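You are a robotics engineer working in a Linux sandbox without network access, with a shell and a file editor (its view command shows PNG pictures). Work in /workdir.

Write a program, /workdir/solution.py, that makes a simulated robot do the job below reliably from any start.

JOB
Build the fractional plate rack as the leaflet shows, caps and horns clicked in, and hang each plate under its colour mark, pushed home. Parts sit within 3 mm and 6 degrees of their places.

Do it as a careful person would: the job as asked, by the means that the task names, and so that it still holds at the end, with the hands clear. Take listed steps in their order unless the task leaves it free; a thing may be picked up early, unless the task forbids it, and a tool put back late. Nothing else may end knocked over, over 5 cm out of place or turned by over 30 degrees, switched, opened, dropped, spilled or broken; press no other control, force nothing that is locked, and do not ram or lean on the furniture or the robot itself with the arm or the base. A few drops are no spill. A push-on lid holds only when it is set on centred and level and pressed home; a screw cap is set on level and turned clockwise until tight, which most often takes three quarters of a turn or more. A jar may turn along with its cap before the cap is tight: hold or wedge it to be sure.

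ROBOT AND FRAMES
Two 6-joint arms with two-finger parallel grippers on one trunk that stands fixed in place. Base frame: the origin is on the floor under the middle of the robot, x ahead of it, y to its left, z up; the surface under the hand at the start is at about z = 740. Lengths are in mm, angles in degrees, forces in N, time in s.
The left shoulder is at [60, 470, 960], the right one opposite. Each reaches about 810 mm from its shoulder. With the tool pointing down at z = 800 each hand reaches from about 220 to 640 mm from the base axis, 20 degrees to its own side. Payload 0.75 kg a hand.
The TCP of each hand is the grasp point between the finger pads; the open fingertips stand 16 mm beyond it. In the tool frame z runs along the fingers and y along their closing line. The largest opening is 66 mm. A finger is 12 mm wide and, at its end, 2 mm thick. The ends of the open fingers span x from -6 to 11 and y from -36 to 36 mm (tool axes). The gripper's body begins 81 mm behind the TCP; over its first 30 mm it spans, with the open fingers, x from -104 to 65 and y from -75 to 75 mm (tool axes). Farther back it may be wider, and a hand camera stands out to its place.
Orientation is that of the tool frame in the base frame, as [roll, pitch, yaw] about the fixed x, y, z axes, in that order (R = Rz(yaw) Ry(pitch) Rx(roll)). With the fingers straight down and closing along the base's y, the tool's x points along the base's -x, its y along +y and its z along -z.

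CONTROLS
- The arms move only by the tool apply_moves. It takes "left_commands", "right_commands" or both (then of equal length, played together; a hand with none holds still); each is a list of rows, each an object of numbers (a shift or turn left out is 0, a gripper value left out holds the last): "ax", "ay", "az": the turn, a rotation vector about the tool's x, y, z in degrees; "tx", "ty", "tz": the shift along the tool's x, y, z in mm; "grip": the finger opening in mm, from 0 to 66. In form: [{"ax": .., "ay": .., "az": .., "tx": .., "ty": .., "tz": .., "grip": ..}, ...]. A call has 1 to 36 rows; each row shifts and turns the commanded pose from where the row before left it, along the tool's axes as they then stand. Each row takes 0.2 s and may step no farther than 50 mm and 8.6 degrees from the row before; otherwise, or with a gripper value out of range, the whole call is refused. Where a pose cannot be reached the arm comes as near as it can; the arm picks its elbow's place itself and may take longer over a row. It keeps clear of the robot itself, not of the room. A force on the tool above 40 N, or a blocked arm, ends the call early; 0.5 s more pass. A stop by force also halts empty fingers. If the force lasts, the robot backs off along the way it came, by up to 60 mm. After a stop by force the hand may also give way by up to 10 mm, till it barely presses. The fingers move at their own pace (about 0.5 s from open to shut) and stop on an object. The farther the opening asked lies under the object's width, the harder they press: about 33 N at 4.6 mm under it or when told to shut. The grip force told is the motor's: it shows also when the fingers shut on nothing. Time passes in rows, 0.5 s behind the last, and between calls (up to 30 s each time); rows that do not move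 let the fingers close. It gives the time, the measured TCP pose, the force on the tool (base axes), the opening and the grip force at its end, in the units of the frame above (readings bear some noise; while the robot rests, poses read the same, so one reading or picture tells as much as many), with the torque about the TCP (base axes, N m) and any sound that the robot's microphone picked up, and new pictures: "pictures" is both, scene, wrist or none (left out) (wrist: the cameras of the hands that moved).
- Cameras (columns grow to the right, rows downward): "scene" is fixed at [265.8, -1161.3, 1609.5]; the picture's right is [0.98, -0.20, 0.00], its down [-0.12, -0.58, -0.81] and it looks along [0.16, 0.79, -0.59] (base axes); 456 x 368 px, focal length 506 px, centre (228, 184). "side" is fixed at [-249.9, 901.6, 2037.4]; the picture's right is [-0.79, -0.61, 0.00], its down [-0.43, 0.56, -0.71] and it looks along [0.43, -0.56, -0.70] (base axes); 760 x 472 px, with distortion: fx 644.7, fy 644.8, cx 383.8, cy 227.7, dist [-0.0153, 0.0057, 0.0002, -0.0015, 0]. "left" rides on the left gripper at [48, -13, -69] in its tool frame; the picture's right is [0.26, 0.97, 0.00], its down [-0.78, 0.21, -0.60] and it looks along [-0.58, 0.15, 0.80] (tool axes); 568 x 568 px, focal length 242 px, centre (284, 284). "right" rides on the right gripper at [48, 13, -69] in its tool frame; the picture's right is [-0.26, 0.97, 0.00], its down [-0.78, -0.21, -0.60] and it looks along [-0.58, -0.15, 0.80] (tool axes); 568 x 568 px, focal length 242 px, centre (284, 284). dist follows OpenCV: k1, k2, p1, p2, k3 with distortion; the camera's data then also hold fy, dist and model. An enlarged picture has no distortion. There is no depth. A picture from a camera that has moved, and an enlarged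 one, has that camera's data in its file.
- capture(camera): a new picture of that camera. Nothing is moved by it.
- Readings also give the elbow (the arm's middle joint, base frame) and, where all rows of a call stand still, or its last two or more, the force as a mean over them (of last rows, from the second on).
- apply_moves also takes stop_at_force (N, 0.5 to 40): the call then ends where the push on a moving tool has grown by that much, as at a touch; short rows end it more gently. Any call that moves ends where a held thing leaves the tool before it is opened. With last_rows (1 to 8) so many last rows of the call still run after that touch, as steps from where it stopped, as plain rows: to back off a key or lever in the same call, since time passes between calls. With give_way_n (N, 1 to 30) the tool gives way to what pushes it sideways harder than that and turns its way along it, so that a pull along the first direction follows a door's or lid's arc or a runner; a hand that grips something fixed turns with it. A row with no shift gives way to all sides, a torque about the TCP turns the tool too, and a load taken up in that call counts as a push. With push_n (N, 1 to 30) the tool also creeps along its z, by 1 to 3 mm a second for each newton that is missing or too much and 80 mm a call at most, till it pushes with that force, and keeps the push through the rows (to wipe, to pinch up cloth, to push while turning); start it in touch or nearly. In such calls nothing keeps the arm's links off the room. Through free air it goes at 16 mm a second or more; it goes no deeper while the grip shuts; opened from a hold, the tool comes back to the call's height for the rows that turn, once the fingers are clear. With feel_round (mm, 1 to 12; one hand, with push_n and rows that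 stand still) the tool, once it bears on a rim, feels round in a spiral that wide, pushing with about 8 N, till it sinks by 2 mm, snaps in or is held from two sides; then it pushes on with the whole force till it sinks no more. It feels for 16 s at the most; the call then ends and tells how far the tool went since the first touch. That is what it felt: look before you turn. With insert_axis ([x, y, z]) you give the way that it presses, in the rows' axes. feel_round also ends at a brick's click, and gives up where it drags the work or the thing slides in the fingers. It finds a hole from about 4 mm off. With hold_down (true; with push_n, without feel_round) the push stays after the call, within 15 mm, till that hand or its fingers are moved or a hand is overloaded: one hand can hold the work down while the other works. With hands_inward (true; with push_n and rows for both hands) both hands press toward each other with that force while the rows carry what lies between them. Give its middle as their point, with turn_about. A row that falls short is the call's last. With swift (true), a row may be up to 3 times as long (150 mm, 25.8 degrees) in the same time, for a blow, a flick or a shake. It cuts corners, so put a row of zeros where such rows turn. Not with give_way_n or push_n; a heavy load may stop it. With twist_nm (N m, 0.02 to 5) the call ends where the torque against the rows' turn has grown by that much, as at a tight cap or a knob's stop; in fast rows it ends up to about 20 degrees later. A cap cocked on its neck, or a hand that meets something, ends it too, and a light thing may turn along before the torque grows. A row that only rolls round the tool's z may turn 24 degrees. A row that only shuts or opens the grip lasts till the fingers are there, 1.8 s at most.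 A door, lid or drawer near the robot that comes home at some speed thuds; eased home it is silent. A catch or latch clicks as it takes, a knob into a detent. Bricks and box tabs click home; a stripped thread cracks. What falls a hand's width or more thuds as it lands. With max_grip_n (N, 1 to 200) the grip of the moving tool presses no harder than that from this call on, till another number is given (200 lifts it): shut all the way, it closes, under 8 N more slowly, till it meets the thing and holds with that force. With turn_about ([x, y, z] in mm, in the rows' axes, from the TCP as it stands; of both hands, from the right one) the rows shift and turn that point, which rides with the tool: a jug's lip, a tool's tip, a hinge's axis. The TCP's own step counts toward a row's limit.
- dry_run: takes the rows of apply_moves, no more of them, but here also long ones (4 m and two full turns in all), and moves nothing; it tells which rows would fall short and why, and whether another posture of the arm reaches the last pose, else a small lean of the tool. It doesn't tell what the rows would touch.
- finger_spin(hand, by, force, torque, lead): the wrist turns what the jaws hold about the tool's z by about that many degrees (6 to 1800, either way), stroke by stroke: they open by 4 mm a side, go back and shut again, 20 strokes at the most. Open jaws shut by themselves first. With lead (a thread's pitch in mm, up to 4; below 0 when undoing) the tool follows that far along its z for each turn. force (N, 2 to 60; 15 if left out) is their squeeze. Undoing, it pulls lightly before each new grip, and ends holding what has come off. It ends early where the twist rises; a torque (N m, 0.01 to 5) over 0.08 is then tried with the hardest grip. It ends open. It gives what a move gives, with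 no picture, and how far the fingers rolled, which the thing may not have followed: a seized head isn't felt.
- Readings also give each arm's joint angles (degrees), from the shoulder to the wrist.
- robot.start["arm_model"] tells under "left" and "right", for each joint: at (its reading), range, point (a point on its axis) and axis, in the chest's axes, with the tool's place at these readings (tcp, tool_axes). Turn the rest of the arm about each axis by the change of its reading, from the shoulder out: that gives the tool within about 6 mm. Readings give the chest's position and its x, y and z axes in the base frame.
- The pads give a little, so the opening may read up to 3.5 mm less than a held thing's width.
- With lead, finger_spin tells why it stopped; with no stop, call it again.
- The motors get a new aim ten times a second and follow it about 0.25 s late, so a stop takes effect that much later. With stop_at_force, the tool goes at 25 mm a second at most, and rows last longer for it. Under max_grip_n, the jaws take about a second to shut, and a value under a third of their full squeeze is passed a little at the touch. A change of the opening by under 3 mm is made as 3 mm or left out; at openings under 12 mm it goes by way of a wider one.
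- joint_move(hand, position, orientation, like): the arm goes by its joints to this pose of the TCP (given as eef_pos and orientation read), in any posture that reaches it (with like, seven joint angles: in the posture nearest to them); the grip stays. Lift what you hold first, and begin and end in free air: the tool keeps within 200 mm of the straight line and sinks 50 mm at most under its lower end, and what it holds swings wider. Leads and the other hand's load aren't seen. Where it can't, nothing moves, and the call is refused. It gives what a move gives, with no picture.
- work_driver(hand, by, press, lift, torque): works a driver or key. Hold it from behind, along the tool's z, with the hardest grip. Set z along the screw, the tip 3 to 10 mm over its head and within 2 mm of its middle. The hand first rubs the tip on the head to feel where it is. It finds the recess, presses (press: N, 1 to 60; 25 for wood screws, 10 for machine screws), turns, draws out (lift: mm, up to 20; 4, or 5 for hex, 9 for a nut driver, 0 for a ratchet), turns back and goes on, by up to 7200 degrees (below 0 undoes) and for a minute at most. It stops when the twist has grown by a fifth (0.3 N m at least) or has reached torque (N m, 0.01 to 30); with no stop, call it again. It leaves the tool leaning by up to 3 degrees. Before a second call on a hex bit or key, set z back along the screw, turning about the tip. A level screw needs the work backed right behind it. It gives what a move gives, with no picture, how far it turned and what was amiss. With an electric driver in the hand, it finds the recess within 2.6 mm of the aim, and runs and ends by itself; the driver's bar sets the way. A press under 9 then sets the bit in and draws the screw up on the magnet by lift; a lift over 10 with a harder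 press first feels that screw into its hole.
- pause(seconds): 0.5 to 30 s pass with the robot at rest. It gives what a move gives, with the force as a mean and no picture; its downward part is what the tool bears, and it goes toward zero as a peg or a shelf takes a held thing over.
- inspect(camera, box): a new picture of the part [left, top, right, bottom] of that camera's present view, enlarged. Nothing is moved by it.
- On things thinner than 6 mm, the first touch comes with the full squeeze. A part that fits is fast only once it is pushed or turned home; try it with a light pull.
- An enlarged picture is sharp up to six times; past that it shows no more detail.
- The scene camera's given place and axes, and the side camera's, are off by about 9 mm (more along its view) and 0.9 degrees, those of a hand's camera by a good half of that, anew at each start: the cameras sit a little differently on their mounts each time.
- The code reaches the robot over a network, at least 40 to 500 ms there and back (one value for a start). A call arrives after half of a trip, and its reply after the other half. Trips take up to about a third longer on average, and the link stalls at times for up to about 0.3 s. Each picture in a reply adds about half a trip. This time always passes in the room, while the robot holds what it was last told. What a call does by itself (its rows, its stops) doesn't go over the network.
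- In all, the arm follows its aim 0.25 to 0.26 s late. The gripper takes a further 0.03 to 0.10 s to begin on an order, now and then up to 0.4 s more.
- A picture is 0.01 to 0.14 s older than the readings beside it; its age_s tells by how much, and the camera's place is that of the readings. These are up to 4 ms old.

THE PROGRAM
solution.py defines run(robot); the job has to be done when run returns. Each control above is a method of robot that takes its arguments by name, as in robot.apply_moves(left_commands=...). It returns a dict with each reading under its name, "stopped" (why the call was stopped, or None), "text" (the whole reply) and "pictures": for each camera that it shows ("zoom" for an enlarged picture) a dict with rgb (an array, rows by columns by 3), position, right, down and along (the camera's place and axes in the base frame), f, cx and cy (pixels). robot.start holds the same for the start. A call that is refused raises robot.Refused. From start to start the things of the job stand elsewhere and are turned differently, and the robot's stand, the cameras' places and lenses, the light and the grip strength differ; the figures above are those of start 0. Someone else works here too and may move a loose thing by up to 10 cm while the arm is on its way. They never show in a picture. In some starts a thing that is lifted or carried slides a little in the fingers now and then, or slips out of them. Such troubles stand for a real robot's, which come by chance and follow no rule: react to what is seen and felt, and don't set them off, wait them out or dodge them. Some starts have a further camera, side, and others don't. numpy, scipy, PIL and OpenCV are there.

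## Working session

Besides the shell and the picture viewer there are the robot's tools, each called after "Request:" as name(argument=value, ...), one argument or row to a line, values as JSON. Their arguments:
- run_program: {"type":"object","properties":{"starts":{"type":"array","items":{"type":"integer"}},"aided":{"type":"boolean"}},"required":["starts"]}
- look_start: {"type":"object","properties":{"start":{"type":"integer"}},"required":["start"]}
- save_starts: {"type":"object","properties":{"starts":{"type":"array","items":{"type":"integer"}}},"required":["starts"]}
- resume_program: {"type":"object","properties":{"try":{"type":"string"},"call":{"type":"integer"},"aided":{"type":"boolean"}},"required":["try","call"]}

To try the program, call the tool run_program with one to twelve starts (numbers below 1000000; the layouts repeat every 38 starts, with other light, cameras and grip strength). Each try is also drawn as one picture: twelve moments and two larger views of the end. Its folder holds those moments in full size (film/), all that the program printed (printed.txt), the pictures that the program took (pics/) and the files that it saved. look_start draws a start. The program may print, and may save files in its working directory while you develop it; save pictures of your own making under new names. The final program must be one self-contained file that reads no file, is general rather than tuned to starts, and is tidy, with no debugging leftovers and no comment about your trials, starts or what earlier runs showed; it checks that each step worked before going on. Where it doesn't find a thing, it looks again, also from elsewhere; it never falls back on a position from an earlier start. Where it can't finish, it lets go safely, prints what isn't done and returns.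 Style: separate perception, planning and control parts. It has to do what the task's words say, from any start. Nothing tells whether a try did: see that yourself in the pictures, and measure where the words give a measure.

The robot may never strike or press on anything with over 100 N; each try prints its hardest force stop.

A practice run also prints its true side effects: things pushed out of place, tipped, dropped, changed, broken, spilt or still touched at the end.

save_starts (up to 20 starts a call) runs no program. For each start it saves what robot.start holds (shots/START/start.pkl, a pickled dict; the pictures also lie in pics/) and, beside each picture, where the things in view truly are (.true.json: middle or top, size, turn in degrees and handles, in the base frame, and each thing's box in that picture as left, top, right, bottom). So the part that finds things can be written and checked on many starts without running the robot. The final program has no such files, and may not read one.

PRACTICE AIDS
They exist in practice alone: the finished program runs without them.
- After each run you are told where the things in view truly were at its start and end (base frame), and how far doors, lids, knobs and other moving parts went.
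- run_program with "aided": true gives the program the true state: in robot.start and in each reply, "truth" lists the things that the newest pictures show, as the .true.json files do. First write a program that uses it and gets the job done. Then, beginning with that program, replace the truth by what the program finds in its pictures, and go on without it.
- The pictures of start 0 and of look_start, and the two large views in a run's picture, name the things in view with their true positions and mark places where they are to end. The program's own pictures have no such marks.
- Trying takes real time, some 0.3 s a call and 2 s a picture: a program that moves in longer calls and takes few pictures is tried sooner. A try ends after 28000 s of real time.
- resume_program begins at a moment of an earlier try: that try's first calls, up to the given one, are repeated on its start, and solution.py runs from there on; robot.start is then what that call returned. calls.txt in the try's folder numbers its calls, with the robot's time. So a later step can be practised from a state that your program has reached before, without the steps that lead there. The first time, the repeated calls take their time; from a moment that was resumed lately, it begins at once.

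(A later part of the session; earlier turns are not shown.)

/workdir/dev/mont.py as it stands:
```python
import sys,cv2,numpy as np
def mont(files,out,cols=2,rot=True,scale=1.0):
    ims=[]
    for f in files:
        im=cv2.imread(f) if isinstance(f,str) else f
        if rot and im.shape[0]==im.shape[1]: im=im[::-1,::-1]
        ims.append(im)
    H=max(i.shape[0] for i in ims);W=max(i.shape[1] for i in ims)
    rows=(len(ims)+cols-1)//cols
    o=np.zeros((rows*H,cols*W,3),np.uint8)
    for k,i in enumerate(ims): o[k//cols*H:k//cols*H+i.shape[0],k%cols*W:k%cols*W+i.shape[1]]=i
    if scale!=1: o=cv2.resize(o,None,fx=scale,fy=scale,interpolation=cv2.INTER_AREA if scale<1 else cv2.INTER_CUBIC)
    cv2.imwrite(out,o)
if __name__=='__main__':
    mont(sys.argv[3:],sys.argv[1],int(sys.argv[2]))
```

Request:
run_program(
  starts=[2,3,10,101,102,103,104,105],
  aided=true,
)

```text
start 2: the program ran to its end; ended at 300 s after 156 calls; force stops 1, the hardest at 41 N; side effects: pr horn0 is still touched; pr cap1 is still touched; picture: runs/025_start2/film.png
truly, at the start (base frame, mm): plywood back panel middle [595.0, -20.0, 796.0], turned -90.0 degrees; rubber bumper middle [415.0, -412.0, 779.0], turned -90.0 degrees; orange eighth-kilo plate middle [415.0, 243.0, 788.0], turned -90.0 degrees; orange eighth-kilo plate middle [487.0, 243.0, 788.0], turned -90.0 degrees; orange eighth-kilo plate middle [451.0, 363.0, 788.0], turned -90.0 degrees; orange eighth-kilo plate middle [523.0, 363.0, 788.0], turned -90.0 degrees; rubber bumper middle [451.0, -412.0, 779.0], turned -90.0 degrees; teal quarter-kilo plate middle [451.0, 242.0, 792.0], turned -90.0 degrees; teal quarter-kilo plate middle [559.0, 242.0, 792.0], turned -90.0 degrees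; teal quarter-kilo plate middle [415.0, 362.0, 792.0], turned -90.0 degrees; teal quarter-kilo plate middle [559.0, 362.0, 792.0], turned -90.0 degrees; rubber bumper middle [487.0, -411.0, 779.0], turned -90.0 degrees; white half-kilo plate middle [523.0, 242.0, 796.0], turned -90.0 degrees; white half-kilo plate middle [487.0, 362.0, 796.0], turned -90.0 degrees; channel cap middle [327.0, -202.0, 747.0], turned 48.0 degrees; channel cap middle [484.0, -283.0, 747.0], turned 16.0 degrees
truly, at the end (base frame, mm): plywood back panel middle [490.0, -20.0, 802.0], turned -90.0 degrees; rubber bumper middle [415.0, -412.0, 779.0], turned -90.0 degrees; orange eighth-kilo plate middle [415.0, 243.0, 788.0], turned -90.0 degrees; orange eighth-kilo plate middle [487.0, 243.0, 788.0], turned -90.0 degrees; orange eighth-kilo plate middle [451.0, 363.0, 788.0], turned -90.0 degrees; orange eighth-kilo plate middle [523.0, 363.0, 788.0], turned -90.0 degrees; rubber bumper middle [451.0, -412.0, 779.0], turned -90.0 degrees; teal quarter-kilo plate middle [451.0, 242.0, 792.0], turned -90.0 degrees; teal quarter-kilo plate middle [559.0, 242.0, 792.0], turned -90.0 degrees; teal quarter-kilo plate middle [415.0, 362.0, 792.0], turned -90.0 degrees; teal quarter-kilo plate middle [559.0, 362.0, 792.0], turned -90.0 degrees; rubber bumper middle [487.0, -411.0, 779.0], turned -90.0 degrees; white half-kilo plate middle [523.0, 242.0, 796.0], turned -90.0 degrees; white half-kilo plate middle [487.0, 362.0, 796.0], turned -90.0 degrees; channel cap middle [490.0, -187.0, 850.0], turned 90.0 degrees; channel cap middle [492.0, 147.0, 850.0], turned 89.0 degrees
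CRASH Trouble('the left arm stopped in row 3 (left hand): the force on the tool passed its limit at 41 N (the readings are from after the stop); the command 156

start 3: the program ran to its end; ended at 65 s after 38 calls; force stops 0; side effects: none; picture: runs/025_start3/film.png
truly, at the start (base frame, mm): plywood back panel middle [595.0, -70.0, 796.0], turned -90.0 degrees; rubber bumper middle [415.0, -462.0, 779.0], turned -90.0 degrees; orange eighth-kilo plate middle [415.0, 193.0, 788.0], turned -90.0 degrees; orange eighth-kilo plate middle [487.0, 193.0, 788.0], turned -90.0 degrees; orange eighth-kilo plate middle [451.0, 313.0, 788.0], turned -90.0 degrees; orange eighth-kilo plate middle [523.0, 313.0, 788.0], turned -90.0 degrees; rubber bumper middle [451.0, -462.0, 779.0], turned -90.0 degrees; teal quarter-kilo plate middle [451.0, 192.0, 792.0], turned -90.0 degrees; teal quarter-kilo plate middle [559.0, 192.0, 792.0], turned -90.0 degrees; teal quarter-kilo plate middle [415.0, 312.0, 792.0], turned -90.0 degrees; teal quarter-kilo plate middle [559.0, 312.0, 792.0], turned -90.0 degrees; rubber bumper middle [487.0, -462.0, 779.0], turned -90.0 degrees; white half-kilo plate middle [523.0, 192.0, 796.0], turned -90.0 degrees; white half-kilo plate middle [487.0, 312.0, 796.0], turned -90.0 degrees; channel cap middle [244.0, -345.0, 747.0], turned -81.0 degrees; channel cap middle [353.0, -195.0, 747.0], turned -163.0 degrees
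truly, at the end (base frame, mm): plywood back panel middle [490.0, -69.0, 802.0], turned -90.0 degrees; rubber bumper middle [415.0, -462.0, 779.0], turned -90.0 degrees; orange eighth-kilo plate middle [415.0, 193.0, 788.0], turned -90.0 degrees; orange eighth-kilo plate middle [487.0, 193.0, 788.0], turned -90.0 degrees; orange eighth-kilo plate middle [451.0, 313.0, 788.0], turned -90.0 degrees; orange eighth-kilo plate middle [523.0, 313.0, 788.0], turned -90.0 degrees; rubber bumper middle [451.0, -462.0, 779.0], turned -90.0 degrees; teal quarter-kilo plate middle [451.0, 192.0, 792.0], turned -90.0 degrees; teal quarter-kilo plate middle [559.0, 192.0, 792.0], turned -90.0 degrees; teal quarter-kilo plate middle [415.0, 312.0, 792.0], turned -90.0 degrees; teal quarter-kilo plate middle [559.0, 312.0, 792.0], turned -90.0 degrees; rubber bumper middle [487.0, -462.0, 779.0], turned -90.0 degrees; white half-kilo plate middle [523.0, 192.0, 796.0], turned -90.0 degrees; white half-kilo plate middle [487.0, 312.0, 796.0], turned -90.0 degrees; channel cap middle [244.0, -345.0, 747.0], turned -81.0 degrees; channel cap middle [369.0, -113.0, 747.0], turned -159.0 degrees
CRASH Missing('the cap is no longer where it was') 38

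start 10: the program ran to its end; ended at 275 s after 157 calls; force stops 0; side effects: pr horn0 is still touched; picture: runs/025_start10/film.png
truly, at the start (base frame, mm): plywood back panel middle [595.0, 30.0, 796.0], turned -90.0 degrees; rubber bumper middle [415.0, -362.0, 779.0], turned -90.0 degrees; orange eighth-kilo plate middle [415.0, 293.0, 788.0], turned -90.0 degrees; orange eighth-kilo plate middle [487.0, 293.0, 788.0], turned -90.0 degrees; orange eighth-kilo plate middle [451.0, 413.0, 788.0], turned -90.0 degrees; orange eighth-kilo plate middle [523.0, 413.0, 788.0], turned -90.0 degrees; rubber bumper middle [451.0, -362.0, 779.0], turned -90.0 degrees; teal quarter-kilo plate middle [451.0, 292.0, 792.0], turned -90.0 degrees; teal quarter-kilo plate middle [559.0, 292.0, 792.0], turned -90.0 degrees; teal quarter-kilo plate middle [415.0, 412.0, 792.0], turned -90.0 degrees; teal quarter-kilo plate middle [559.0, 412.0, 792.0], turned -90.0 degrees; rubber bumper middle [487.0, -361.0, 779.0], turned -90.0 degrees; white half-kilo plate middle [523.0, 292.0, 796.0], turned -90.0 degrees; white half-kilo plate middle [487.0, 412.0, 796.0], turned -90.0 degrees; channel cap middle [325.0, -221.0, 747.0], turned 142.0 degrees; channel cap middle [429.0, -254.0, 747.0], turned -170.0 degrees
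truly, at the end (base frame, mm): plywood back panel middle [490.0, 30.0, 802.0], turned -90.0 degrees; rubber bumper middle [415.0, -362.0, 779.0], turned -90.0 degrees; orange eighth-kilo plate middle [415.0, 293.0, 788.0], turned -90.0 degrees; orange eighth-kilo plate middle [487.0, 293.0, 788.0], turned -90.0 degrees; orange eighth-kilo plate middle [451.0, 413.0, 788.0], turned -90.0 degrees; orange eighth-kilo plate middle [523.0, 413.0, 788.0], turned -90.0 degrees; rubber bumper middle [451.0, -362.0, 779.0], turned -90.0 degrees; teal quarter-kilo plate middle [451.0, 292.0, 792.0], turned -90.0 degrees; teal quarter-kilo plate middle [559.0, 292.0, 792.0], turned -90.0 degrees; teal quarter-kilo plate middle [415.0, 412.0, 792.0], turned -90.0 degrees; teal quarter-kilo plate middle [559.0, 412.0, 792.0], turned -90.0 degrees; rubber bumper middle [487.0, -361.0, 779.0], turned -90.0 degrees; white half-kilo plate middle [523.0, 292.0, 796.0], turned -90.0 degrees; white half-kilo plate middle [487.0, 412.0, 796.0], turned -90.0 degrees; channel cap middle [490.0, -137.0, 850.0], turned -90.0 degrees; channel cap middle [490.0, 197.0, 850.0], turned -91.0 degrees
CRASH Missing('the fingers did not close on the horn') 157

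start 101: the program ran to its end; ended at 821 s after 494 calls; force stops 0; side effects: none; picture: runs/025_start101/film.png
truly, at the start (base frame, mm): plywood back panel middle [595.0, -120.0, 796.0], turned -90.0 degrees; rubber bumper middle [415.0, -512.0, 779.0], turned -90.0 degrees; orange eighth-kilo plate middle [415.0, 143.0, 788.0], turned -90.0 degrees; orange eighth-kilo plate middle [487.0, 143.0, 788.0], turned -90.0 degrees; orange eighth-kilo plate middle [451.0, 263.0, 788.0], turned -90.0 degrees; orange eighth-kilo plate middle [523.0, 263.0, 788.0], turned -90.0 degrees; rubber bumper middle [451.0, -512.0, 779.0], turned -90.0 degrees; teal quarter-kilo plate middle [451.0, 142.0, 792.0], turned -90.0 degrees; teal quarter-kilo plate middle [559.0, 142.0, 792.0], turned -90.0 degrees; teal quarter-kilo plate middle [415.0, 262.0, 792.0], turned -90.0 degrees; teal quarter-kilo plate middle [559.0, 262.0, 792.0], turned -90.0 degrees; rubber bumper middle [487.0, -511.0, 779.0], turned -90.0 degrees; white half-kilo plate middle [523.0, 142.0, 796.0], turned -90.0 degrees; white half-kilo plate middle [487.0, 262.0, 796.0], turned -90.0 degrees; channel cap middle [357.0, -139.0, 747.0], turned 72.0 degrees; channel cap middle [603.0, -607.0, 747.0], turned -62.0 degrees
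truly, at the end (base frame, mm): plywood back panel middle [490.0, -121.0, 802.0], turned -90.0 degrees; rubber bumper middle [480.0, -9.0, 807.0], turned 91.0 degrees; orange eighth-kilo plate middle [473.0, -9.0, 806.0], turned -90.0 degrees; orange eighth-kilo plate middle [469.0, -9.0, 806.0], turned -90.0 degrees; orange eighth-kilo plate middle [466.0, -9.0, 806.0], turned -90.0 degrees; orange eighth-kilo plate middle [462.0, -9.0, 806.0], turned -90.0 degrees; rubber bumper middle [480.0, -121.0, 807.0], turned 90.0 degrees; teal quarter-kilo plate middle [473.0, -121.0, 806.0], turned -90.0 degrees; teal quarter-kilo plate middle [559.0, 142.0, 792.0], turned -90.0 degrees; teal quarter-kilo plate middle [467.0, -121.0, 806.0], turned -90.0 degrees; teal quarter-kilo plate middle [557.0, 263.0, 792.0], turned -90.0 degrees; rubber bumper middle [478.0, -233.0, 807.0], turned 90.0 degrees; white half-kilo plate middle [523.0, 142.0, 796.0], turned -90.0 degrees; white half-kilo plate middle [487.0, 262.0, 796.0], turned -90.0 degrees; channel cap middle [490.0, 47.0, 850.0], turned 90.0 degrees; channel cap middle [490.0, -287.0, 850.0], turned 90.0 degrees
CRASH Trouble('the left arm stopped in row 5 (left hand): the held thing left the tool; the commanded pose is now the measured one') 494

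start 102: the program ran to its end; ended at 243 s after 166 calls; force stops 0; side effects: pr cap1 is still touched; picture: runs/025_start102/film.png
truly, at the start (base frame, mm): plywood back panel middle [595.0, -20.0, 796.0], turned -90.0 degrees; rubber bumper middle [415.0, -412.0, 779.0], turned -90.0 degrees; orange eighth-kilo plate middle [415.0, 243.0, 788.0], turned -90.0 degrees; orange eighth-kilo plate middle [487.0, 243.0, 788.0], turned -90.0 degrees; orange eighth-kilo plate middle [451.0, 363.0, 788.0], turned -90.0 degrees; orange eighth-kilo plate middle [523.0, 363.0, 788.0], turned -90.0 degrees; rubber bumper middle [451.0, -412.0, 779.0], turned -90.0 degrees; teal quarter-kilo plate middle [451.0, 242.0, 792.0], turned -90.0 degrees; teal quarter-kilo plate middle [559.0, 242.0, 792.0], turned -90.0 degrees; teal quarter-kilo plate middle [415.0, 362.0, 792.0], turned -90.0 degrees; teal quarter-kilo plate middle [559.0, 362.0, 792.0], turned -90.0 degrees; rubber bumper middle [487.0, -411.0, 779.0], turned -90.0 degrees; white half-kilo plate middle [523.0, 242.0, 796.0], turned -90.0 degrees; white half-kilo plate middle [487.0, 362.0, 796.0], turned -90.0 degrees; channel cap middle [485.0, -299.0, 747.0], turned -87.0 degrees; channel cap middle [705.0, -382.0, 747.0], turned 79.0 degrees
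truly, at the end (base frame, mm): plywood back panel middle [490.0, -19.0, 802.0], turned -90.0 degrees; rubber bumper middle [415.0, -412.0, 779.0], turned -90.0 degrees; orange eighth-kilo plate middle [415.0, 243.0, 788.0], turned -90.0 degrees; orange eighth-kilo plate middle [487.0, 243.0, 788.0], turned -90.0 degrees; orange eighth-kilo plate middle [451.0, 363.0, 788.0], turned -90.0 degrees; orange eighth-kilo plate middle [523.0, 363.0, 788.0], turned -90.0 degrees; rubber bumper middle [451.0, -412.0, 779.0], turned -90.0 degrees; teal quarter-kilo plate middle [451.0, 242.0, 792.0], turned -90.0 degrees; teal quarter-kilo plate middle [559.0, 242.0, 792.0], turned -90.0 degrees; teal quarter-kilo plate middle [415.0, 362.0, 792.0], turned -90.0 degrees; teal quarter-kilo plate middle [559.0, 362.0, 792.0], turned -90.0 degrees; rubber bumper middle [487.0, -411.0, 779.0], turned -90.0 degrees; white half-kilo plate middle [523.0, 242.0, 796.0], turned -90.0 degrees; white half-kilo plate middle [487.0, 362.0, 796.0], turned -90.0 degrees; channel cap middle [490.0, 147.0, 850.0], turned -90.0 degrees; channel cap middle [490.0, -187.0, 876.0], turned 88.0 degrees
CRASH Trouble('the right cap could not be put in') 166

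start 103: the program ran to its end; ended at 59 s after 39 calls; force stops 0; side effects: none; picture: runs/025_start103/film.png
truly, at the start (base frame, mm): plywood back panel middle [558.0, -70.0, 790.0], turned -92.0 degrees; rubber bumper middle [415.0, -462.0, 779.0], turned -90.0 degrees; orange eighth-kilo plate middle [415.0, 193.0, 788.0], turned -90.0 degrees; orange eighth-kilo plate middle [487.0, 193.0, 788.0], turned -90.0 degrees; orange eighth-kilo plate middle [451.0, 313.0, 788.0], turned -90.0 degrees; orange eighth-kilo plate middle [523.0, 313.0, 788.0], turned -90.0 degrees; rubber bumper middle [451.0, -462.0, 779.0], turned -90.0 degrees; teal quarter-kilo plate middle [451.0, 192.0, 792.0], turned -90.0 degrees; teal quarter-kilo plate middle [559.0, 192.0, 792.0], turned -90.0 degrees; teal quarter-kilo plate middle [415.0, 312.0, 792.0], turned -90.0 degrees; teal quarter-kilo plate middle [559.0, 312.0, 792.0], turned -90.0 degrees; rubber bumper middle [487.0, -462.0, 779.0], turned -90.0 degrees; white half-kilo plate middle [523.0, 192.0, 796.0], turned -90.0 degrees; white half-kilo plate middle [487.0, 312.0, 796.0], turned -90.0 degrees; channel cap middle [341.0, -28.0, 747.0], turned 128.0 degrees; channel cap middle [670.0, -249.0, 747.0], turned 106.0 degrees
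truly, at the end (base frame, mm): plywood back panel middle [490.0, -70.0, 802.0], turned -90.0 degrees; rubber bumper middle [415.0, -462.0, 779.0], turned -90.0 degrees; orange eighth-kilo plate middle [415.0, 193.0, 788.0], turned -90.0 degrees; orange eighth-kilo plate middle [487.0, 193.0, 788.0], turned -90.0 degrees; orange eighth-kilo plate middle [451.0, 313.0, 788.0], turned -90.0 degrees; orange eighth-kilo plate middle [523.0, 313.0, 788.0], turned -90.0 degrees; rubber bumper middle [451.0, -462.0, 779.0], turned -90.0 degrees; teal quarter-kilo plate middle [451.0, 192.0, 792.0], turned -90.0 degrees; teal quarter-kilo plate middle [559.0, 192.0, 792.0], turned -90.0 degrees; teal quarter-kilo plate middle [415.0, 312.0, 792.0], turned -90.0 degrees; teal quarter-kilo plate middle [559.0, 312.0, 792.0], turned -90.0 degrees; rubber bumper middle [487.0, -462.0, 779.0], turned -90.0 degrees; white half-kilo plate middle [523.0, 192.0, 796.0], turned -90.0 degrees; white half-kilo plate middle [487.0, 312.0, 796.0], turned -90.0 degrees; channel cap middle [377.0, -81.0, 747.0], turned 125.0 degrees; channel cap middle [670.0, -249.0, 747.0], turned 106.0 degrees
CRASH Missing('the cap is no longer where it was') 39

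start 104: the program ran to its end; ended at 62 s after 40 calls; force stops 0; side effects: none; picture: runs/025_start104/film.png
truly, at the start (base frame, mm): plywood back panel middle [595.0, 30.0, 796.0], turned -90.0 degrees; rubber bumper middle [415.0, -362.0, 779.0], turned -90.0 degrees; orange eighth-kilo plate middle [415.0, 293.0, 788.0], turned -90.0 degrees; orange eighth-kilo plate middle [487.0, 293.0, 788.0], turned -90.0 degrees; orange eighth-kilo plate middle [451.0, 413.0, 788.0], turned -90.0 degrees; orange eighth-kilo plate middle [523.0, 413.0, 788.0], turned -90.0 degrees; rubber bumper middle [451.0, -362.0, 779.0], turned -90.0 degrees; teal quarter-kilo plate middle [451.0, 292.0, 792.0], turned -90.0 degrees; teal quarter-kilo plate middle [559.0, 292.0, 792.0], turned -90.0 degrees; teal quarter-kilo plate middle [415.0, 412.0, 792.0], turned -90.0 degrees; teal quarter-kilo plate middle [559.0, 412.0, 792.0], turned -90.0 degrees; rubber bumper middle [487.0, -362.0, 779.0], turned -90.0 degrees; white half-kilo plate middle [523.0, 292.0, 796.0], turned -90.0 degrees; white half-kilo plate middle [487.0, 412.0, 796.0], turned -90.0 degrees; channel cap middle [311.0, -191.0, 747.0], turned 40.0 degrees; channel cap middle [496.0, -234.0, 747.0], turned -107.0 degrees
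truly, at the end (base frame, mm): plywood back panel middle [490.0, 29.0, 802.0], turned -90.0 degrees; rubber bumper middle [415.0, -362.0, 779.0], turned -90.0 degrees; orange eighth-kilo plate middle [415.0, 293.0, 788.0], turned -90.0 degrees; orange eighth-kilo plate middle [487.0, 293.0, 788.0], turned -90.0 degrees; orange eighth-kilo plate middle [451.0, 413.0, 788.0], turned -90.0 degrees; orange eighth-kilo plate middle [523.0, 413.0, 788.0], turned -90.0 degrees; rubber bumper middle [451.0, -362.0, 779.0], turned -90.0 degrees; teal quarter-kilo plate middle [451.0, 292.0, 792.0], turned -90.0 degrees; teal quarter-kilo plate middle [559.0, 292.0, 792.0], turned -90.0 degrees; teal quarter-kilo plate middle [415.0, 412.0, 792.0], turned -90.0 degrees; teal quarter-kilo plate middle [559.0, 412.0, 792.0], turned -90.0 degrees; rubber bumper middle [487.0, -362.0, 779.0], turned -90.0 degrees; white half-kilo plate middle [523.0, 292.0, 796.0], turned -90.0 degrees; white half-kilo plate middle [487.0, 412.0, 796.0], turned -90.0 degrees; channel cap middle [345.0, -234.0, 747.0], turned 37.0 degrees; channel cap middle [496.0, -234.0, 747.0], turned -107.0 degrees
CRASH Missing('the cap is no longer where it was') 40

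start 105: the program ran to its end; ended at 220 s after 137 calls; force stops 0; side effects: pr horn1 is still touched; picture: runs/025_start105/film.png
truly, at the start (base frame, mm): plywood back panel middle [595.0, -20.0, 796.0], turned -90.0 degrees; rubber bumper middle [415.0, -412.0, 779.0], turned -90.0 degrees; orange eighth-kilo plate middle [415.0, 243.0, 788.0], turned -90.0 degrees; orange eighth-kilo plate middle [487.0, 243.0, 788.0], turned -90.0 degrees; orange eighth-kilo plate middle [451.0, 363.0, 788.0], turned -90.0 degrees; orange eighth-kilo plate middle [523.0, 363.0, 788.0], turned -90.0 degrees; rubber bumper middle [451.0, -412.0, 779.0], turned -90.0 degrees; teal quarter-kilo plate middle [451.0, 242.0, 792.0], turned -90.0 degrees; teal quarter-kilo plate middle [559.0, 242.0, 792.0], turned -90.0 degrees; teal quarter-kilo plate middle [415.0, 362.0, 792.0], turned -90.0 degrees; teal quarter-kilo plate middle [559.0, 362.0, 792.0], turned -90.0 degrees; rubber bumper middle [487.0, -411.0, 779.0], turned -90.0 degrees; white half-kilo plate middle [523.0, 242.0, 796.0], turned -90.0 degrees; white half-kilo plate middle [487.0, 362.0, 796.0], turned -90.0 degrees; channel cap middle [395.0, -283.0, 747.0], turned -71.0 degrees; channel cap middle [330.0, 31.0, 747.0], turned -12.0 degrees
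truly, at the end (base frame, mm): plywood back panel middle [491.0, -20.0, 802.0], turned -89.0 degrees; rubber bumper middle [415.0, -412.0, 779.0], turned -90.0 degrees; orange eighth-kilo plate middle [415.0, 243.0, 788.0], turned -90.0 degrees; orange eighth-kilo plate middle [487.0, 243.0, 788.0], turned -90.0 degrees; orange eighth-kilo plate middle [451.0, 363.0, 788.0], turned -90.0 degrees; orange eighth-kilo plate middle [523.0, 363.0, 788.0], turned -90.0 degrees; rubber bumper middle [451.0, -412.0, 779.0], turned -90.0 degrees; teal quarter-kilo plate middle [451.0, 242.0, 792.0], turned -90.0 degrees; teal quarter-kilo plate middle [559.0, 242.0, 792.0], turned -90.0 degrees; teal quarter-kilo plate middle [415.0, 362.0, 792.0], turned -90.0 degrees; teal quarter-kilo plate middle [559.0, 362.0, 792.0], turned -90.0 degrees; rubber bumper middle [487.0, -411.0, 779.0], turned -90.0 degrees; white half-kilo plate middle [523.0, 242.0, 796.0], turned -90.0 degrees; white half-kilo plate middle [487.0, 362.0, 796.0], turned -90.0 degrees; channel cap middle [493.0, -187.0, 850.0], turned -89.0 degrees; channel cap middle [490.0, 147.0, 850.0], turned -90.0 degrees
CRASH Missing('the fingers did not close on the horn') 137
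```

```bash
cd /workdir; dev/lg 25 138 156 2; echo; dev/lg 25 145 157 10; echo; dev/lg 25 125 137 105; echo; dev/lg 25 486 494 101
```

```text
138 rack q0.70/913 d[-0.4 0.3 -0. 0. 0. 0.1] at [0. 0. 0.] [0. 0. 0.] 
139 r grip 55.0 -> 55.0 0.2N
140 r move 70 err [-0.2 -1.2 -1.7 -0.5 0.2 0.1] F[0.8 0.1 -5.] g55.0
141 l move 143 err [-0.4 1. -1.8 0.3 0.2 -0.1] F[-5.2 6.8 1.6] g66.0
143 guesses 121@-32.7,69 121@-32.8,69 -49@-41.6,69
143 meas horn q0.88/317 d[-0.6 1.1 -0.3 -0. -0. -0.2] at [-32.7 -111.5 68.7] r[-0.9 -0. -0.2] 
143 === STEP 4 the horn under the orange mark
143 grasp horn 3.0 right w47.0 q[23 41 88 -2 30 23] z[0.3 0.2 -0.9]
144 r move 191 err [-1. -0.9 -2.8 0.1 0.7 -0.3] F[-10.2 -2.5 1.7] g64.8
145 meas horn q0.94/109 d[0. -0.1 -0.7 0. 0.2 -0.2] at [85.1 -241. 26.8] r[-0. 0.2 -0.2] 
146 r move 34 err [-1.6 1.4 -0.3 0.2 -0.1 0.] F[-8.1 -4.2 2.9] g64.8
147 meas horn q0.92/138 d[-0.1 -0.5 0.1 0. 0.2 -0.2] at [85. -241.5 26.9] r[-0. 0.4 -0.4] 
148 r move 34 err [-0.5 1. -0.8 -0. 0.2 0.1] F[-10.2 -3.5 4.] g64.8
149 r grip 0 -> 46.6 33.1N
150 r move 58 err [-0.4 -0.1 -1.9 -0. 0.1 0.1] F[0.2 -0.1 -7.1] g46.6
151 l move 424 err [-2.4 -0. -2.1 -0.8 0.1 -0.1] F[6.9 -1.2 2.3] g66.0
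152 r move 324 err [-0.2 -0.6 -2.4 -0.6 -0. -0.2] F[-6.5 -9.4 -2.4] g46.6
153 meas horn q0.82/182 d[0.4 -0.7 0.4 -0.3 -0.3 0.] at [-122.7 -17.2 199.3] r[23.3 20.7 -39.6] 
153 grasp horn 5.0 left w47.0 q[-45 44 95 -125 70 25] z[0. -1. 0.1]
154 l move 423 err [-1.5 0.7 0.3 0.1 -0.6 -0.1] F[-15.3 13.5 11.9] g66.0
155 meas horn q0.82/101 d[-0.6 2.1 0.6 -0.1 -0.3 -0.2] at [-123.3 -15.2 199.9] r[23.4 20.3 -39.8] 
156 TEXT stopped in row 3 (left hand): the force on the tool passed its limit at 41 N (the readings are from after the stop); the commanded pose is now the measured one
Traceback (most recent call last):
 File "solution.py", line 2268, in run
 if robot.start['time_s']==0: return _run(spy)
 ~~~~^^^^^
 File "solution.py", line 2156, in run
 job.do(step)
 ~~~~~~^^^^^^
 File "solution.py", line 2202, in g
 r=f(s,*a,**k)
 File "solution.py", line 2145, in do
 if step.attempt():
 ~~~~~~~~~~~~^^
 File "solution.py", line 1860, in attempt
 plan = self.fetch()
 File "solution.py", line 1846, in fetch
 worker.hand_over(arm, self.place)
 ~~~~~~~~~~~~~~~~^^^^^^^^^^^^^^^^^
 File "solution.py", line 1742, in hand_over
 self.grasp(part, plan._replace(tools=[part.pose @ inverse(offered) @ plan.tools[0]]))
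 ~~~~~~~~~~^^^^^^^^^^^^^^^^^^^^^^^^^^^^^^^^^^^^^^^^^^^^^^^^^^^^^^^^^^^^^^^^^^^^^^^^^^^
 File "solution.py", line 2202, in g
 r=f(s,*a,**k)
 File "solution.py", line 1686, in grasp
 arm.settle(backed(part.pose @ relative, back), tool[:3, 2], 1.6 if back == 0 else 2.5)
 ~~~~~~~~~~^^^^^^^^^^^^^^^^^^^^^^^^^^^^^^^^^^^^^^^^^^^^^^^^^^^^^^^^^^^^^^^^^^^^^^^^^^^^
 File "solution.py", line 1177, in settle
 self.line(*([shifted(goal, -self.RUN_UP * direction)] if behind < self.RUN_UP else []), goal)
 ~~~~~~~~~^^^^^^^^^^^^^^^^^^^^^^^^^^^^^^^^^^^^^^^^^^^^^^^^^^^^^^^^^^^^^^^^^^^^^^^^^^^^^^^^^^^^
 File "solution.py", line 1166, in line
 self.follow(*legs, pace=pace, grip=grip, touching=touching)
 ~~~~~~~~~~~^^^^^^^^^^^^^^^^^^^^^^^^^^^^^^^^^^^^^^^^^^^^^^^^
 File "solution.py", line 2202, in g
 r=f(s,*a,**k)
 File "solution.py", line 1160, in follow
 raise Trouble(f'the {self.side} arm {self.reply["stopped"]}')
core.Trouble: the left arm stopped in row 3 (left hand): the force on the tool passed its limit at 41 N (the readings are from after the stop); the commanded pose is now the measured one
156 cpu 39

145 r move 32 err [-1.8 0.3 0.3 -0.2 0. 0.3] F[-9.3 -5.9 2.5] g65.4
146 r move 3 err [0.8 -0.5 0.1 -0.1 -0. -0.1] F[-10.4 -5. 3.1] g65.4
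147 r grip 0 -> 46.6 29.5N
148 r move 56 err [-0.7 -1.2 -4.6 -0. 0.3 -0.1] F[-0.1 -0.2 -6.1] g46.6
149 r move 284 err [1.4 -1.6 -0. -0.3 -0.4 0.2] F[8.3 8.4 -1.4] g46.6
150 meas horn q0.87/161 d[-0.2 -0.9 0.1 -0.1 -0.3 -0.3] at [-120. -76.9 199.6] r[33.7 31.6 -82.] 
150 grasp horn 4.1 left w47.0 q[-42 46 88 -113 73 -23] z[-0.2 -1. 0.1]
151 l move 120 err [0.8 -0.1 -1.1 0.3 -0. 0.1] F[-4.9 2.6 4.1] g65.6
152 meas horn q0.88/105 d[-1.1 0.8 -0.5 -0.3 -0.1 0.1] at [-121.2 -76.1 199.1] r[33.6 31.2 -81.9] 
153 l move 34 err [0.3 1.4 -2.4 0.6 0.4 -0.1] F[-5.2 5.3 3.5] g65.6
154 meas horn q0.89/138 d[-0.2 -0.2 0.1 0. 0.1 -0.1] at [-121.4 -76.3 199.2] r[33.5 31.3 -82.] 
155 l move 33 err [0.2 0.4 -1.8 0.3 0.1 0.2] F[-6.5 7.7 3.2] g65.6
156 l move 2 err [0.1 0.7 0.1 0. -0. 0.] F[-6.4 8.2 3.4] g65.6
157 l grip 0 -> 57.8 29.8N
Traceback (most recent call last):
 File "solution.py", line 2268, in run
 if robot.start['time_s']==0: return _run(spy)
 ~~~~^^^^^
 File "solution.py", line 2156, in run
 job.do(step)
 ~~~~~~^^^^^^
 File "solution.py", line 2202, in g
 r=f(s,*a,**k)
 File "solution.py", line 2145, in do
 if step.attempt():
 ~~~~~~~~~~~~^^
 File "solution.py", line 1860, in attempt
 plan = self.fetch()
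 File "solution.py", line 1846, in fetch
 worker.hand_over(arm, self.place)
 ~~~~~~~~~~~~~~~~^^^^^^^^^^^^^^^^^
 File "solution.py", line 1742, in hand_over
 self.grasp(part, plan._replace(tools=[part.pose @ inverse(offered) @ plan.tools[0]]))
 ~~~~~~~~~~^^^^^^^^^^^^^^^^^^^^^^^^^^^^^^^^^^^^^^^^^^^^^^^^^^^^^^^^^^^^^^^^^^^^^^^^^^^
 File "solution.py", line 2202, in g
 r=f(s,*a,**k)
 File "solution.py", line 1689, in grasp
 raise Missing(f'the fingers did not close on the {part.kind}')
core.Missing: the fingers did not close on the horn
157 cpu 42

125 meas horn q0.89/136 d[-0.2 0. 0.5 0. -0.2 0.] at [84.3 -320.3 27.7] r[-0. 0.2 0.] 
126 r move 35 err [-0.1 -0.4 -1.6 -0. 0.1 0.1] F[-7.5 -2.5 5.] g64.8
127 r grip 0 -> 46.8 31.7N
128 r move 58 err [-0.3 -0.6 -2.3 0.1 0.3 -0.3] F[1.7 1.6 -6.] g46.8
129 l move 479 err [-0.6 -0.5 -0.2 -0.7 -0. -0.] F[6.9 -1.4 2.] g66.0
130 r move 376 err [-3.3 -1.3 -5.2 -0.8 0. 0.3] F[-0.9 -0.5 2.9] g46.8
131 meas horn q0.86/184 d[0.1 -0.3 -0.7 0.1 -0.2 -0.1] at [-126.2 -18.4 192.7] r[71.6 26.5 -86.8] 
131 grasp horn 4.6 left w47.0 q[-41 41 92 -108 66 -35] z[-0.2 -1. -0.1]
132 l move 419 err [-0.1 0.6 -3.3 0.2 0.4 -0.3] F[-5.8 4.4 3.3] g66.0
133 meas horn q0.86/99 d[-1.4 0.8 -2.8 -0.2 -0.1 -0.4] at [-127.6 -17.6 189.8] r[71.6 26. -87.1] 
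134 l move 38 err [0.4 0.4 -0.8 0.4 -0.1 -0.2] F[-5.8 6.2 3.3] g66.0
135 meas horn q0.83/127 d[-0.1 0.1 -0.2 -0.1 -0. -0.1] at [-127.6 -17.5 189.7] r[71.3 26.1 -87.] 
136 l move 34 err [-0.3 0.2 -0.5 0.3 -0.1 0.1] F[-6.7 6.7 3.] g66.0
137 l grip 0 -> 55.8 32.0N
Traceback (most recent call last):
 File "solution.py", line 2268, in run
 if robot.start['time_s']==0: return _run(spy)
 ~~~~^^^^^
 File "solution.py", line 2156, in run
 job.do(step)
 ~~~~~~^^^^^^
 File "solution.py", line 2202, in g
 r=f(s,*a,**k)
 File "solution.py", line 2145, in do
 if step.attempt():
 ~~~~~~~~~~~~^^
 File "solution.py", line 1860, in attempt
 plan = self.fetch()
 File "solution.py", line 1846, in fetch
 worker.hand_over(arm, self.place)
 ~~~~~~~~~~~~~~~~^^^^^^^^^^^^^^^^^
 File "solution.py", line 1742, in hand_over
 self.grasp(part, plan._replace(tools=[part.pose @ inverse(offered) @ plan.tools[0]]))
 ~~~~~~~~~~^^^^^^^^^^^^^^^^^^^^^^^^^^^^^^^^^^^^^^^^^^^^^^^^^^^^^^^^^^^^^^^^^^^^^^^^^^^
 File "solution.py", line 2202, in g
 r=f(s,*a,**k)
 File "solution.py", line 1689, in grasp
 raise Missing(f'the fingers did not close on the {part.kind}')
core.Missing: the fingers did not close on the horn
137 cpu 38

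487 guesses 117@-23.6,67 117@-23.7,67 117@-23.7,67 -2@-26.8,68 -116@-34.1,67 -175@-43.0,66 -188@-51.2,67 -189@-51.8,67 -221@-57.7,67
487 meas teal q0.78/415 d[-4.2 -0.2 -0.4 0. -0.6 -0.1] at [-23.6 -1. 66.5] r[-37.7 -0.7 -0.] err [-0.6 -0. 0.5] yaw -90.0 tilt 91 
487 === STEP 15 teal plate 3
487 grasp teal 1.3 left w6.0 q[-17 40 74 -19 60 83] z[0. -0.3 -0.9] q[-48 54 56 -49 39 73] z[0. -0.8 -0.6]
488 l move 274 err [-0.9 1.8 -5.6 -0.2 0.8 0.4] F[-11.3 1.8 -0.4] g24.0
489 meas teal q0.75/151 d[-0.6 1.4 -0.1 -0. 0.8 -0.] at [68.4 384.3 51.8] r[0. 0.8 -0.] err [-0.6 2.3 -0.2] yaw -90.0 tilt 90 
490 l move 34 err [0.1 -0.2 -0.6 -0.1 0.3 0.1] F[-3.6 2.5 2.6] g24.0
491 meas teal q0.73/187 d[0.1 -0.3 -0.1 0. -0.1 0.] at [68.6 384. 51.7] r[-0. 0.7 -0.] err [-0.4 2. -0.3] yaw -90.0 tilt 90 
492 l move 20 err [0.8 0.2 0.6 -0.2 0.1 0.1] F[1.6 0.1 2.9] g24.0
493 l grip 0 -> 5.7 33.1N
494 TEXT stopped in row 5 (left hand): the held thing left the tool; the commanded pose is now the measured one
Traceback (most recent call last):
 File "solution.py", line 2268, in run
 if robot.start['time_s']==0: return _run(spy)
 ~~~~^^^^^
 File "solution.py", line 2156, in run
 job.do(step)
 ~~~~~~^^^^^^
 File "solution.py", line 2202, in g
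 r=f(s,*a,**k)
 File "solution.py", line 2145, in do
 if step.attempt():
 ~~~~~~~~~~~~^^
 File "solution.py", line 1860, in attempt
 plan = self.fetch()
 File "solution.py", line 1840, in fetch
 worker.pick_up(self.part, plan)
 ~~~~~~~~~~~~~~^^^^^^^^^^^^^^^^^
 File "solution.py", line 1694, in pick_up
 plan.arm.line(shifted(plan.arm.tool, part.way_out))
 ~~~~~~~~~~~~~^^^^^^^^^^^^^^^^^^^^^^^^^^^^^^^^^^^^^^
 File "solution.py", line 1166, in line
 self.follow(*legs, pace=pace, grip=grip, touching=touching)
 ~~~~~~~~~~~^^^^^^^^^^^^^^^^^^^^^^^^^^^^^^^^^^^^^^^^^^^^^^^^
 File "solution.py", line 2202, in g
 r=f(s,*a,**k)
 File "solution.py", line 1160, in follow
 raise Trouble(f'the {self.side} arm {self.reply["stopped"]}')
core.Trouble: the left arm stopped in row 5 (left hand): the held thing left the tool; the commanded pose is now the measured one
494 cpu 75
```

```bash
cd /workdir && sed -i "s#| grep -v 'TEXT stops so far'#| grep -v 'TEXT stops so far' | grep -E '^(\\\\[|core|[A-Za-z])' | grep -v '^Traceback'#" dev/lg && cat dev/lg | tail -1 | cut -c1-300; ls runs/025_start2/film runs/025_start10/film | head -40; ./py dev/mont.py tmp/m.png 3 runs/025_start2/d155_horn.jpg runs/025_start10/d154_horn.jpg runs/025_start105/d135_horn.jpg
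```

```text
awk -v a=$2 -v b=$3 '{if(match($0,/^\[[0-9]+/)) n=substr($0,2,RLENGTH-1)+0; if(n>=a&&n<=b) print}' $d/log.txt | grep -v 'bear .*\]$' | grep -v 'TEXT stops so far' | grep -E '^(\[|core|[A-Za-z])' | grep -v '^Traceback' | sed -E 's/ +/ /g; s/\[ /[/g; s/ \]/]/g; s/ dq\[[^]]*\]//; s/\| stops so far.*//;
runs/025_start10/film:
00_0s.png
01_15s.png
02_33s.png
03_52s.png
04_71s.png
05_89s.png
06_115s.png
07_137s.png
08_164s.png
09_198s.png
10_233s.png
11_275s.png

runs/025_start2/film:
00_0s.png
01_16s.png
02_39s.png
03_56s.png
04_73s.png
05_94s.png
06_120s.png
07_145s.png
08_172s.png
09_204s.png
10_255s.png
11_300s.png
```

View /workdir/tmp/m.png

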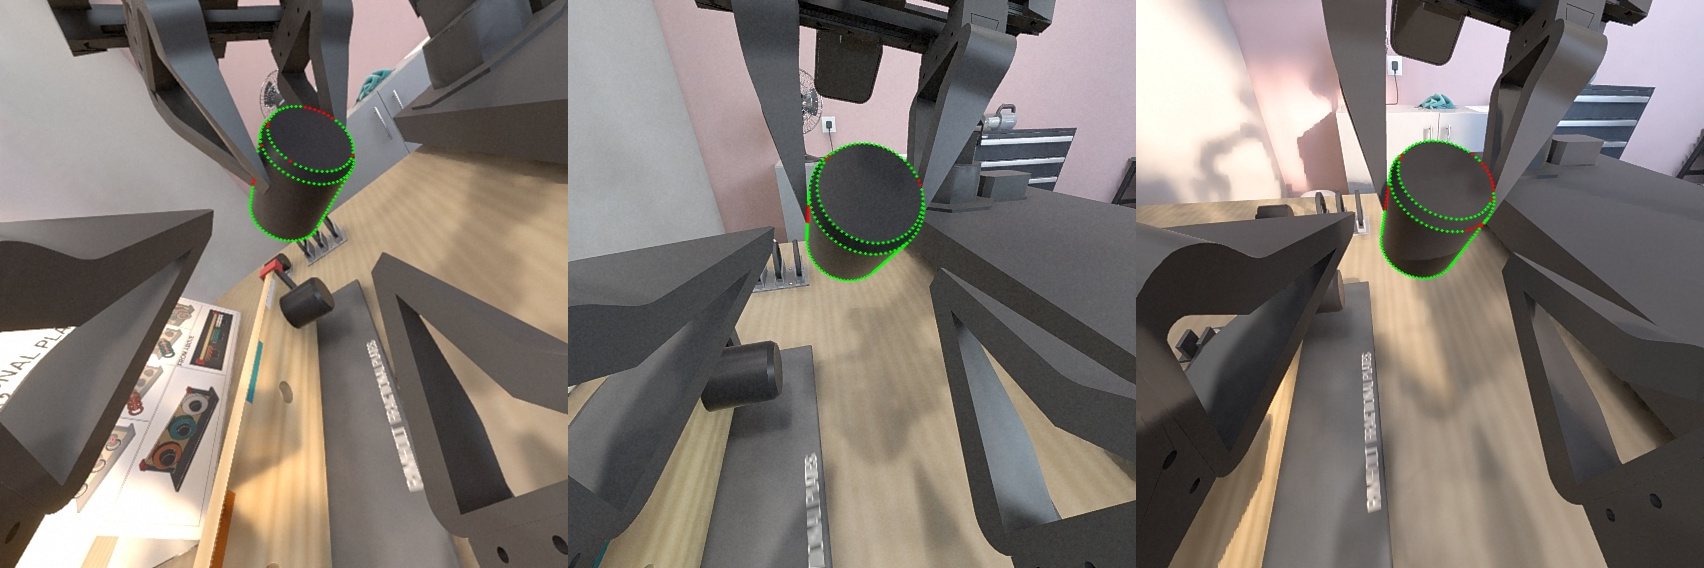

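View /workdir/runs/025_start2/film/11_300s.png

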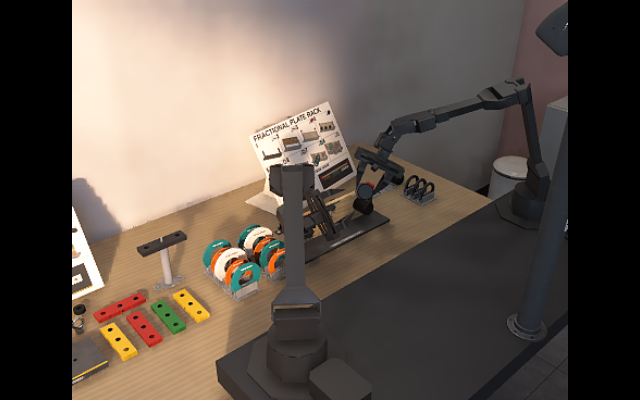

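```bash
cd /workdir && dev/lg 25 62 166 102 | grep -v "move\|grip" | cut -c1-190 | head -70
```

```text
63 meas cap q0.95/97 d[-0. 0.2 0.2 0. -0.3 0.1] at [-193.6 20.9 11.7] r[0. -0.5 0.7] err [0.4 -0.1 1.2] yaw -89.0 tilt 0 
66 carry 0.1 left w30.2 q[-33 38 70 -13 66 56] z[-0. -0.2 -1.]
70 meas cap q0.81/223 d[0.2 0.9 -0.1 -0.6 -0. 0.6] at [0.5 168. 138.9] r[-0.8 -0.2 0.4] err [0.5 -0. 0.4] yaw -90.0 tilt 1 
72 l touch 9 err [-0.8 0.6 -1.5 0.3 0.4 -0.2] F[-8.6 5.3 0.1] g29.6
73 l touch 9 err [0.9 1.2 -0.7 0.2 -0.1 0.] F[-10.3 6. 2.9] g29.6
75 meas cap q0.78/211 d[0.3 0.1 0.2 0.7 1.2 -0.2] at [0.3 166.9 114.6] r[0.8 1. -0.1] err [0.2 -0. 0.1] yaw -91.0 tilt 1 
76 l touch 2 err [1.5 1. 1.3 -0.1 0.1 0.1] F[3.8 -1.7 11.6] g29.6
77 l touch 0 err [1.3 1.5 1.4 0.1 0.1 0.2] F[1.3 1.2 9.1] g29.6
78 l touch 0 err [1.2 1.9 1.5 0.2 -0. 0.] F[-6. 5.1 7.9] g29.6
79 l touch 0 err [1.1 2.4 1.5 0.2 0.1 0.3] F[-6.6 6.4 6.4] g29.6
80 l touch 0 err [1.1 2.9 1.5 0.2 0.1 0.3] F[-7.9 6.6 6.7] g29.6
81 TEXT heard: snap
86 guesses 70@0.0,113 70@-0.0,113 69@0.0,114
86 meas cap q0.79/239 d[-0. 0.3 -5. 0.8 -1.2 0.6] at [-0. 167.3 113.5] r[0.8 -1.2 0.6] err [0.1 0.3 -0.] yaw -90.0 tilt 0 
86 === STEP 2 the right cap
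86 grasp cap 11.2 right w21 q[7 62 47 5 50 11] z[0.4 0.1 -0.9] q[34 25 96 -4 38 32] z[0.3 0.2 -0.9]
88 meas cap q0.92/62 d[0. -1.8 -0.1 -0.1 -0.5 0.3] at [214.8 -364.5 10.9] r[-1. 0.1 168.7] err [-0.1 -2.5 0.4] yaw 79.0 tilt 0 
90 meas cap q0.94/78 d[0.6 -0.3 0.2 -0. -0.9 0.2] at [215.4 -364.8 11.1] r[-2.2 0.1 168.8] err [0.5 -2.9 0.6] yaw 79.0 tilt 0 
94 carry 10.4 right w21 q[34 25 96 -4 38 32] z[0.3 0.2 -0.9]
98 meas cap q0.80/220 d[-0.5 -0.9 1.7 1.1 1.9 4.3] at [-2.3 -167. 144.6] r[-3.2 1.1 -175.5] err [-0.5 0. 0.1] yaw 94.0 tilt 2 
101 r touch 7 err [-1.5 1.5 0.4 0.4 -0.2 -0.1] F[-8.4 -5. 2.5] g20.0
102 r touch 8 err [0.7 2.5 6. 0.4 -0.7 -0.] F[-9.5 -6. 9.1] g20.0
104 meas cap q0.78/211 d[0.2 -0.4 -0.4 0.2 -2.7 1.6] at [0.4 -164.1 121.1] r[5.2 0.9 -178.3] err [-0.4 -0.1 0.6] yaw 90.0 tilt 1 
107 rack q0.71/735 d[-0.5 0.1 -0. 0. -0. 0.] at [0. 0. 0.] [0. 0. 0.] 
the right cap: the cap has caught on the post
107 carry 10.4 right w21 q[34 25 96 -4 37 32] z[0.3 0.2 -0.9]
110 meas cap q0.79/219 d[0.2 -0.3 -0.1 -0.2 2.1 0.5] at [-1. -168. 142.7] r[-2.1 2.1 -173.5] err [-0.1 0.1 0.2] yaw 94.0 tilt 2 
113 r touch 8 err [-1. 0.9 -0.3 0.2 -0.2 -0.1] F[-10.3 -5.3 2.3] g20.0
114 r touch 8 err [0.9 2.1 5.6 0.4 -0.5 0.1] F[-7.5 -4.9 6.6] g20.0
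116 meas cap q0.77/210 d[-0.3 -0.4 0.3 -0.7 -1.2 -0.4] at [0.1 -164.8 121.4] r[-2.7 0.6 179.8] err [0.2 0.2 0.9] yaw 88.0 tilt 0 
119 rack q0.73/731 d[-0.2 0.1 -0. 0. -0. -0.1] at [0. 0. 0.] [0. 0. 0.] 
the right cap: the cap has caught on the post
119 carry 10.4 right w21 q[34 25 96 -4 37 32] z[0.3 0.2 -0.9]
122 meas cap q0.80/220 d[0.1 -0.3 0.1 0.7 1.5 -0.2] at [-1.1 -168.3 143.] r[-2.1 1.6 -174.3] err [-0.2 -0.2 0.5] yaw 94.0 tilt 2 
124 r touch 10 err [-1.6 1. -0. -0.1 -0.2 0.2] F[-9. -5. 4.4] g20.0
125 r touch 8 err [0.7 1.8 6. 0.2 -0.6 0.2] F[-9.8 -5.9 9.3] g20.0
127 meas cap q0.77/211 d[0.1 -0.3 -0.4 -0.3 -0.5 0.6] at [0.5 -165. 121.] r[1.6 -0.1 -179.2] err [0.5 0. 0.5] yaw 89.0 tilt 0 
130 rack q0.73/736 d[-0.1 0.1 -0. -0. -0. -0.1] at [0. 0. 0.] [0. 0. 0.] 
the right cap: the cap has caught on the post
130 carry 10.4 right w21 q[34 25 96 -4 37 32] z[0.3 0.2 -0.9]
133 meas cap q0.78/221 d[-0.1 -0.3 0.4 0.4 0.7 -0.2] at [-1.6 -167.7 143.7] r[-2.7 2. -173.6] err [0.3 0.4 0.2] yaw 94.0 tilt 2 
135 r touch 10 err [-1.3 0.7 -0.2 -0.3 0.1 0.2] F[-10.9 -6.2 7.8] g20.0
136 r touch 7 err [0.6 1.5 5.8 0.2 -0.7 0.3] F[-8.7 -4.8 8.3] g20.0
138 meas cap q0.79/212 d[0.1 -0.3 -0.4 0.3 0. 0.3] at [0.6 -165.6 120.9] r[1. 0.8 -179.3] err [-0.4 0.4 0.4] yaw 89.0 tilt 0 
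141 rack q0.73/732 d[-0.3 0.2 -0. -0. -0. -0.] at [0. 0. 0.] [0. 0. 0.] 
the right cap: the cap has caught on the post
141 carry 10.4 right w21 q[34 25 96 -4 37 32] z[0.3 0.2 -0.9]
144 meas cap q0.79/223 d[-0.1 -0.3 0.3 0.1 1. -0.6] at [-1.5 -168.2 143.4] r[-4. 2.5 -173.9] err [0.4 -0.1 0.9] yaw 95.0 tilt 3 
147 r touch 10 err [-1.3 1. 0. 0.3 0. 0.1] F[-11.2 -6.8 3.9] g20.0
148 r touch 7 err [0.6 2.2 6. 0.2 -0.7 0.] F[-8.9 -5.3 8.2] g20.0
150 meas cap q0.79/208 d[-0. -0.3 -0.4 -0.1 -0.2 0.5] at [0.3 -164.8 121.] r[1.4 -0. -179.4] err [0.3 0.2 0.5] yaw 89.0 tilt 1 
153 rack q0.72/731 d[-0.3 0.1 -0. -0. -0. -0.] at [0. 0. 0.] [0. 0. 0.] 
the right cap: the cap has caught on the post
153 carry 10.4 right w21 q[34 25 96 -4 37 32] z[0.3 0.2 -0.9]
156 meas cap q0.80/221 d[0. -0.3 0.3 0.1 0.2 -0.4] at [-1.4 -167.9 143.4] r[-4.2 2.9 -173.6] err [0.4 0.2 0.9] yaw 95.0 tilt 3 
160 r touch 10 err [-1.5 0.3 -0.2 0.2 -0.1 -0.1] F[-9.7 -5.5 3.7] g20.0
161 r touch 8 err [0.6 1.9 5.8 0.4 -0.7 0.3] F[-9.1 -6.3 8.] g20.0
163 meas cap q0.81/209 d[0.3 -0.2 -0.6 0.2 -0.2 0.3] at [0.6 -165.2 120.8] r[1.4 0.8 -179.5] err [0.6 -0.2 0.3] yaw 89.0 tilt 1 
166 rack q0.73/726 d[-0.3 0.1 -0. -0. -0. -0.] at [0. 0. 0.] [0. 0. 0.] 
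the right cap: the cap has caught on the post
core.Trouble: the right cap could not be put in
166 cpu 30
```

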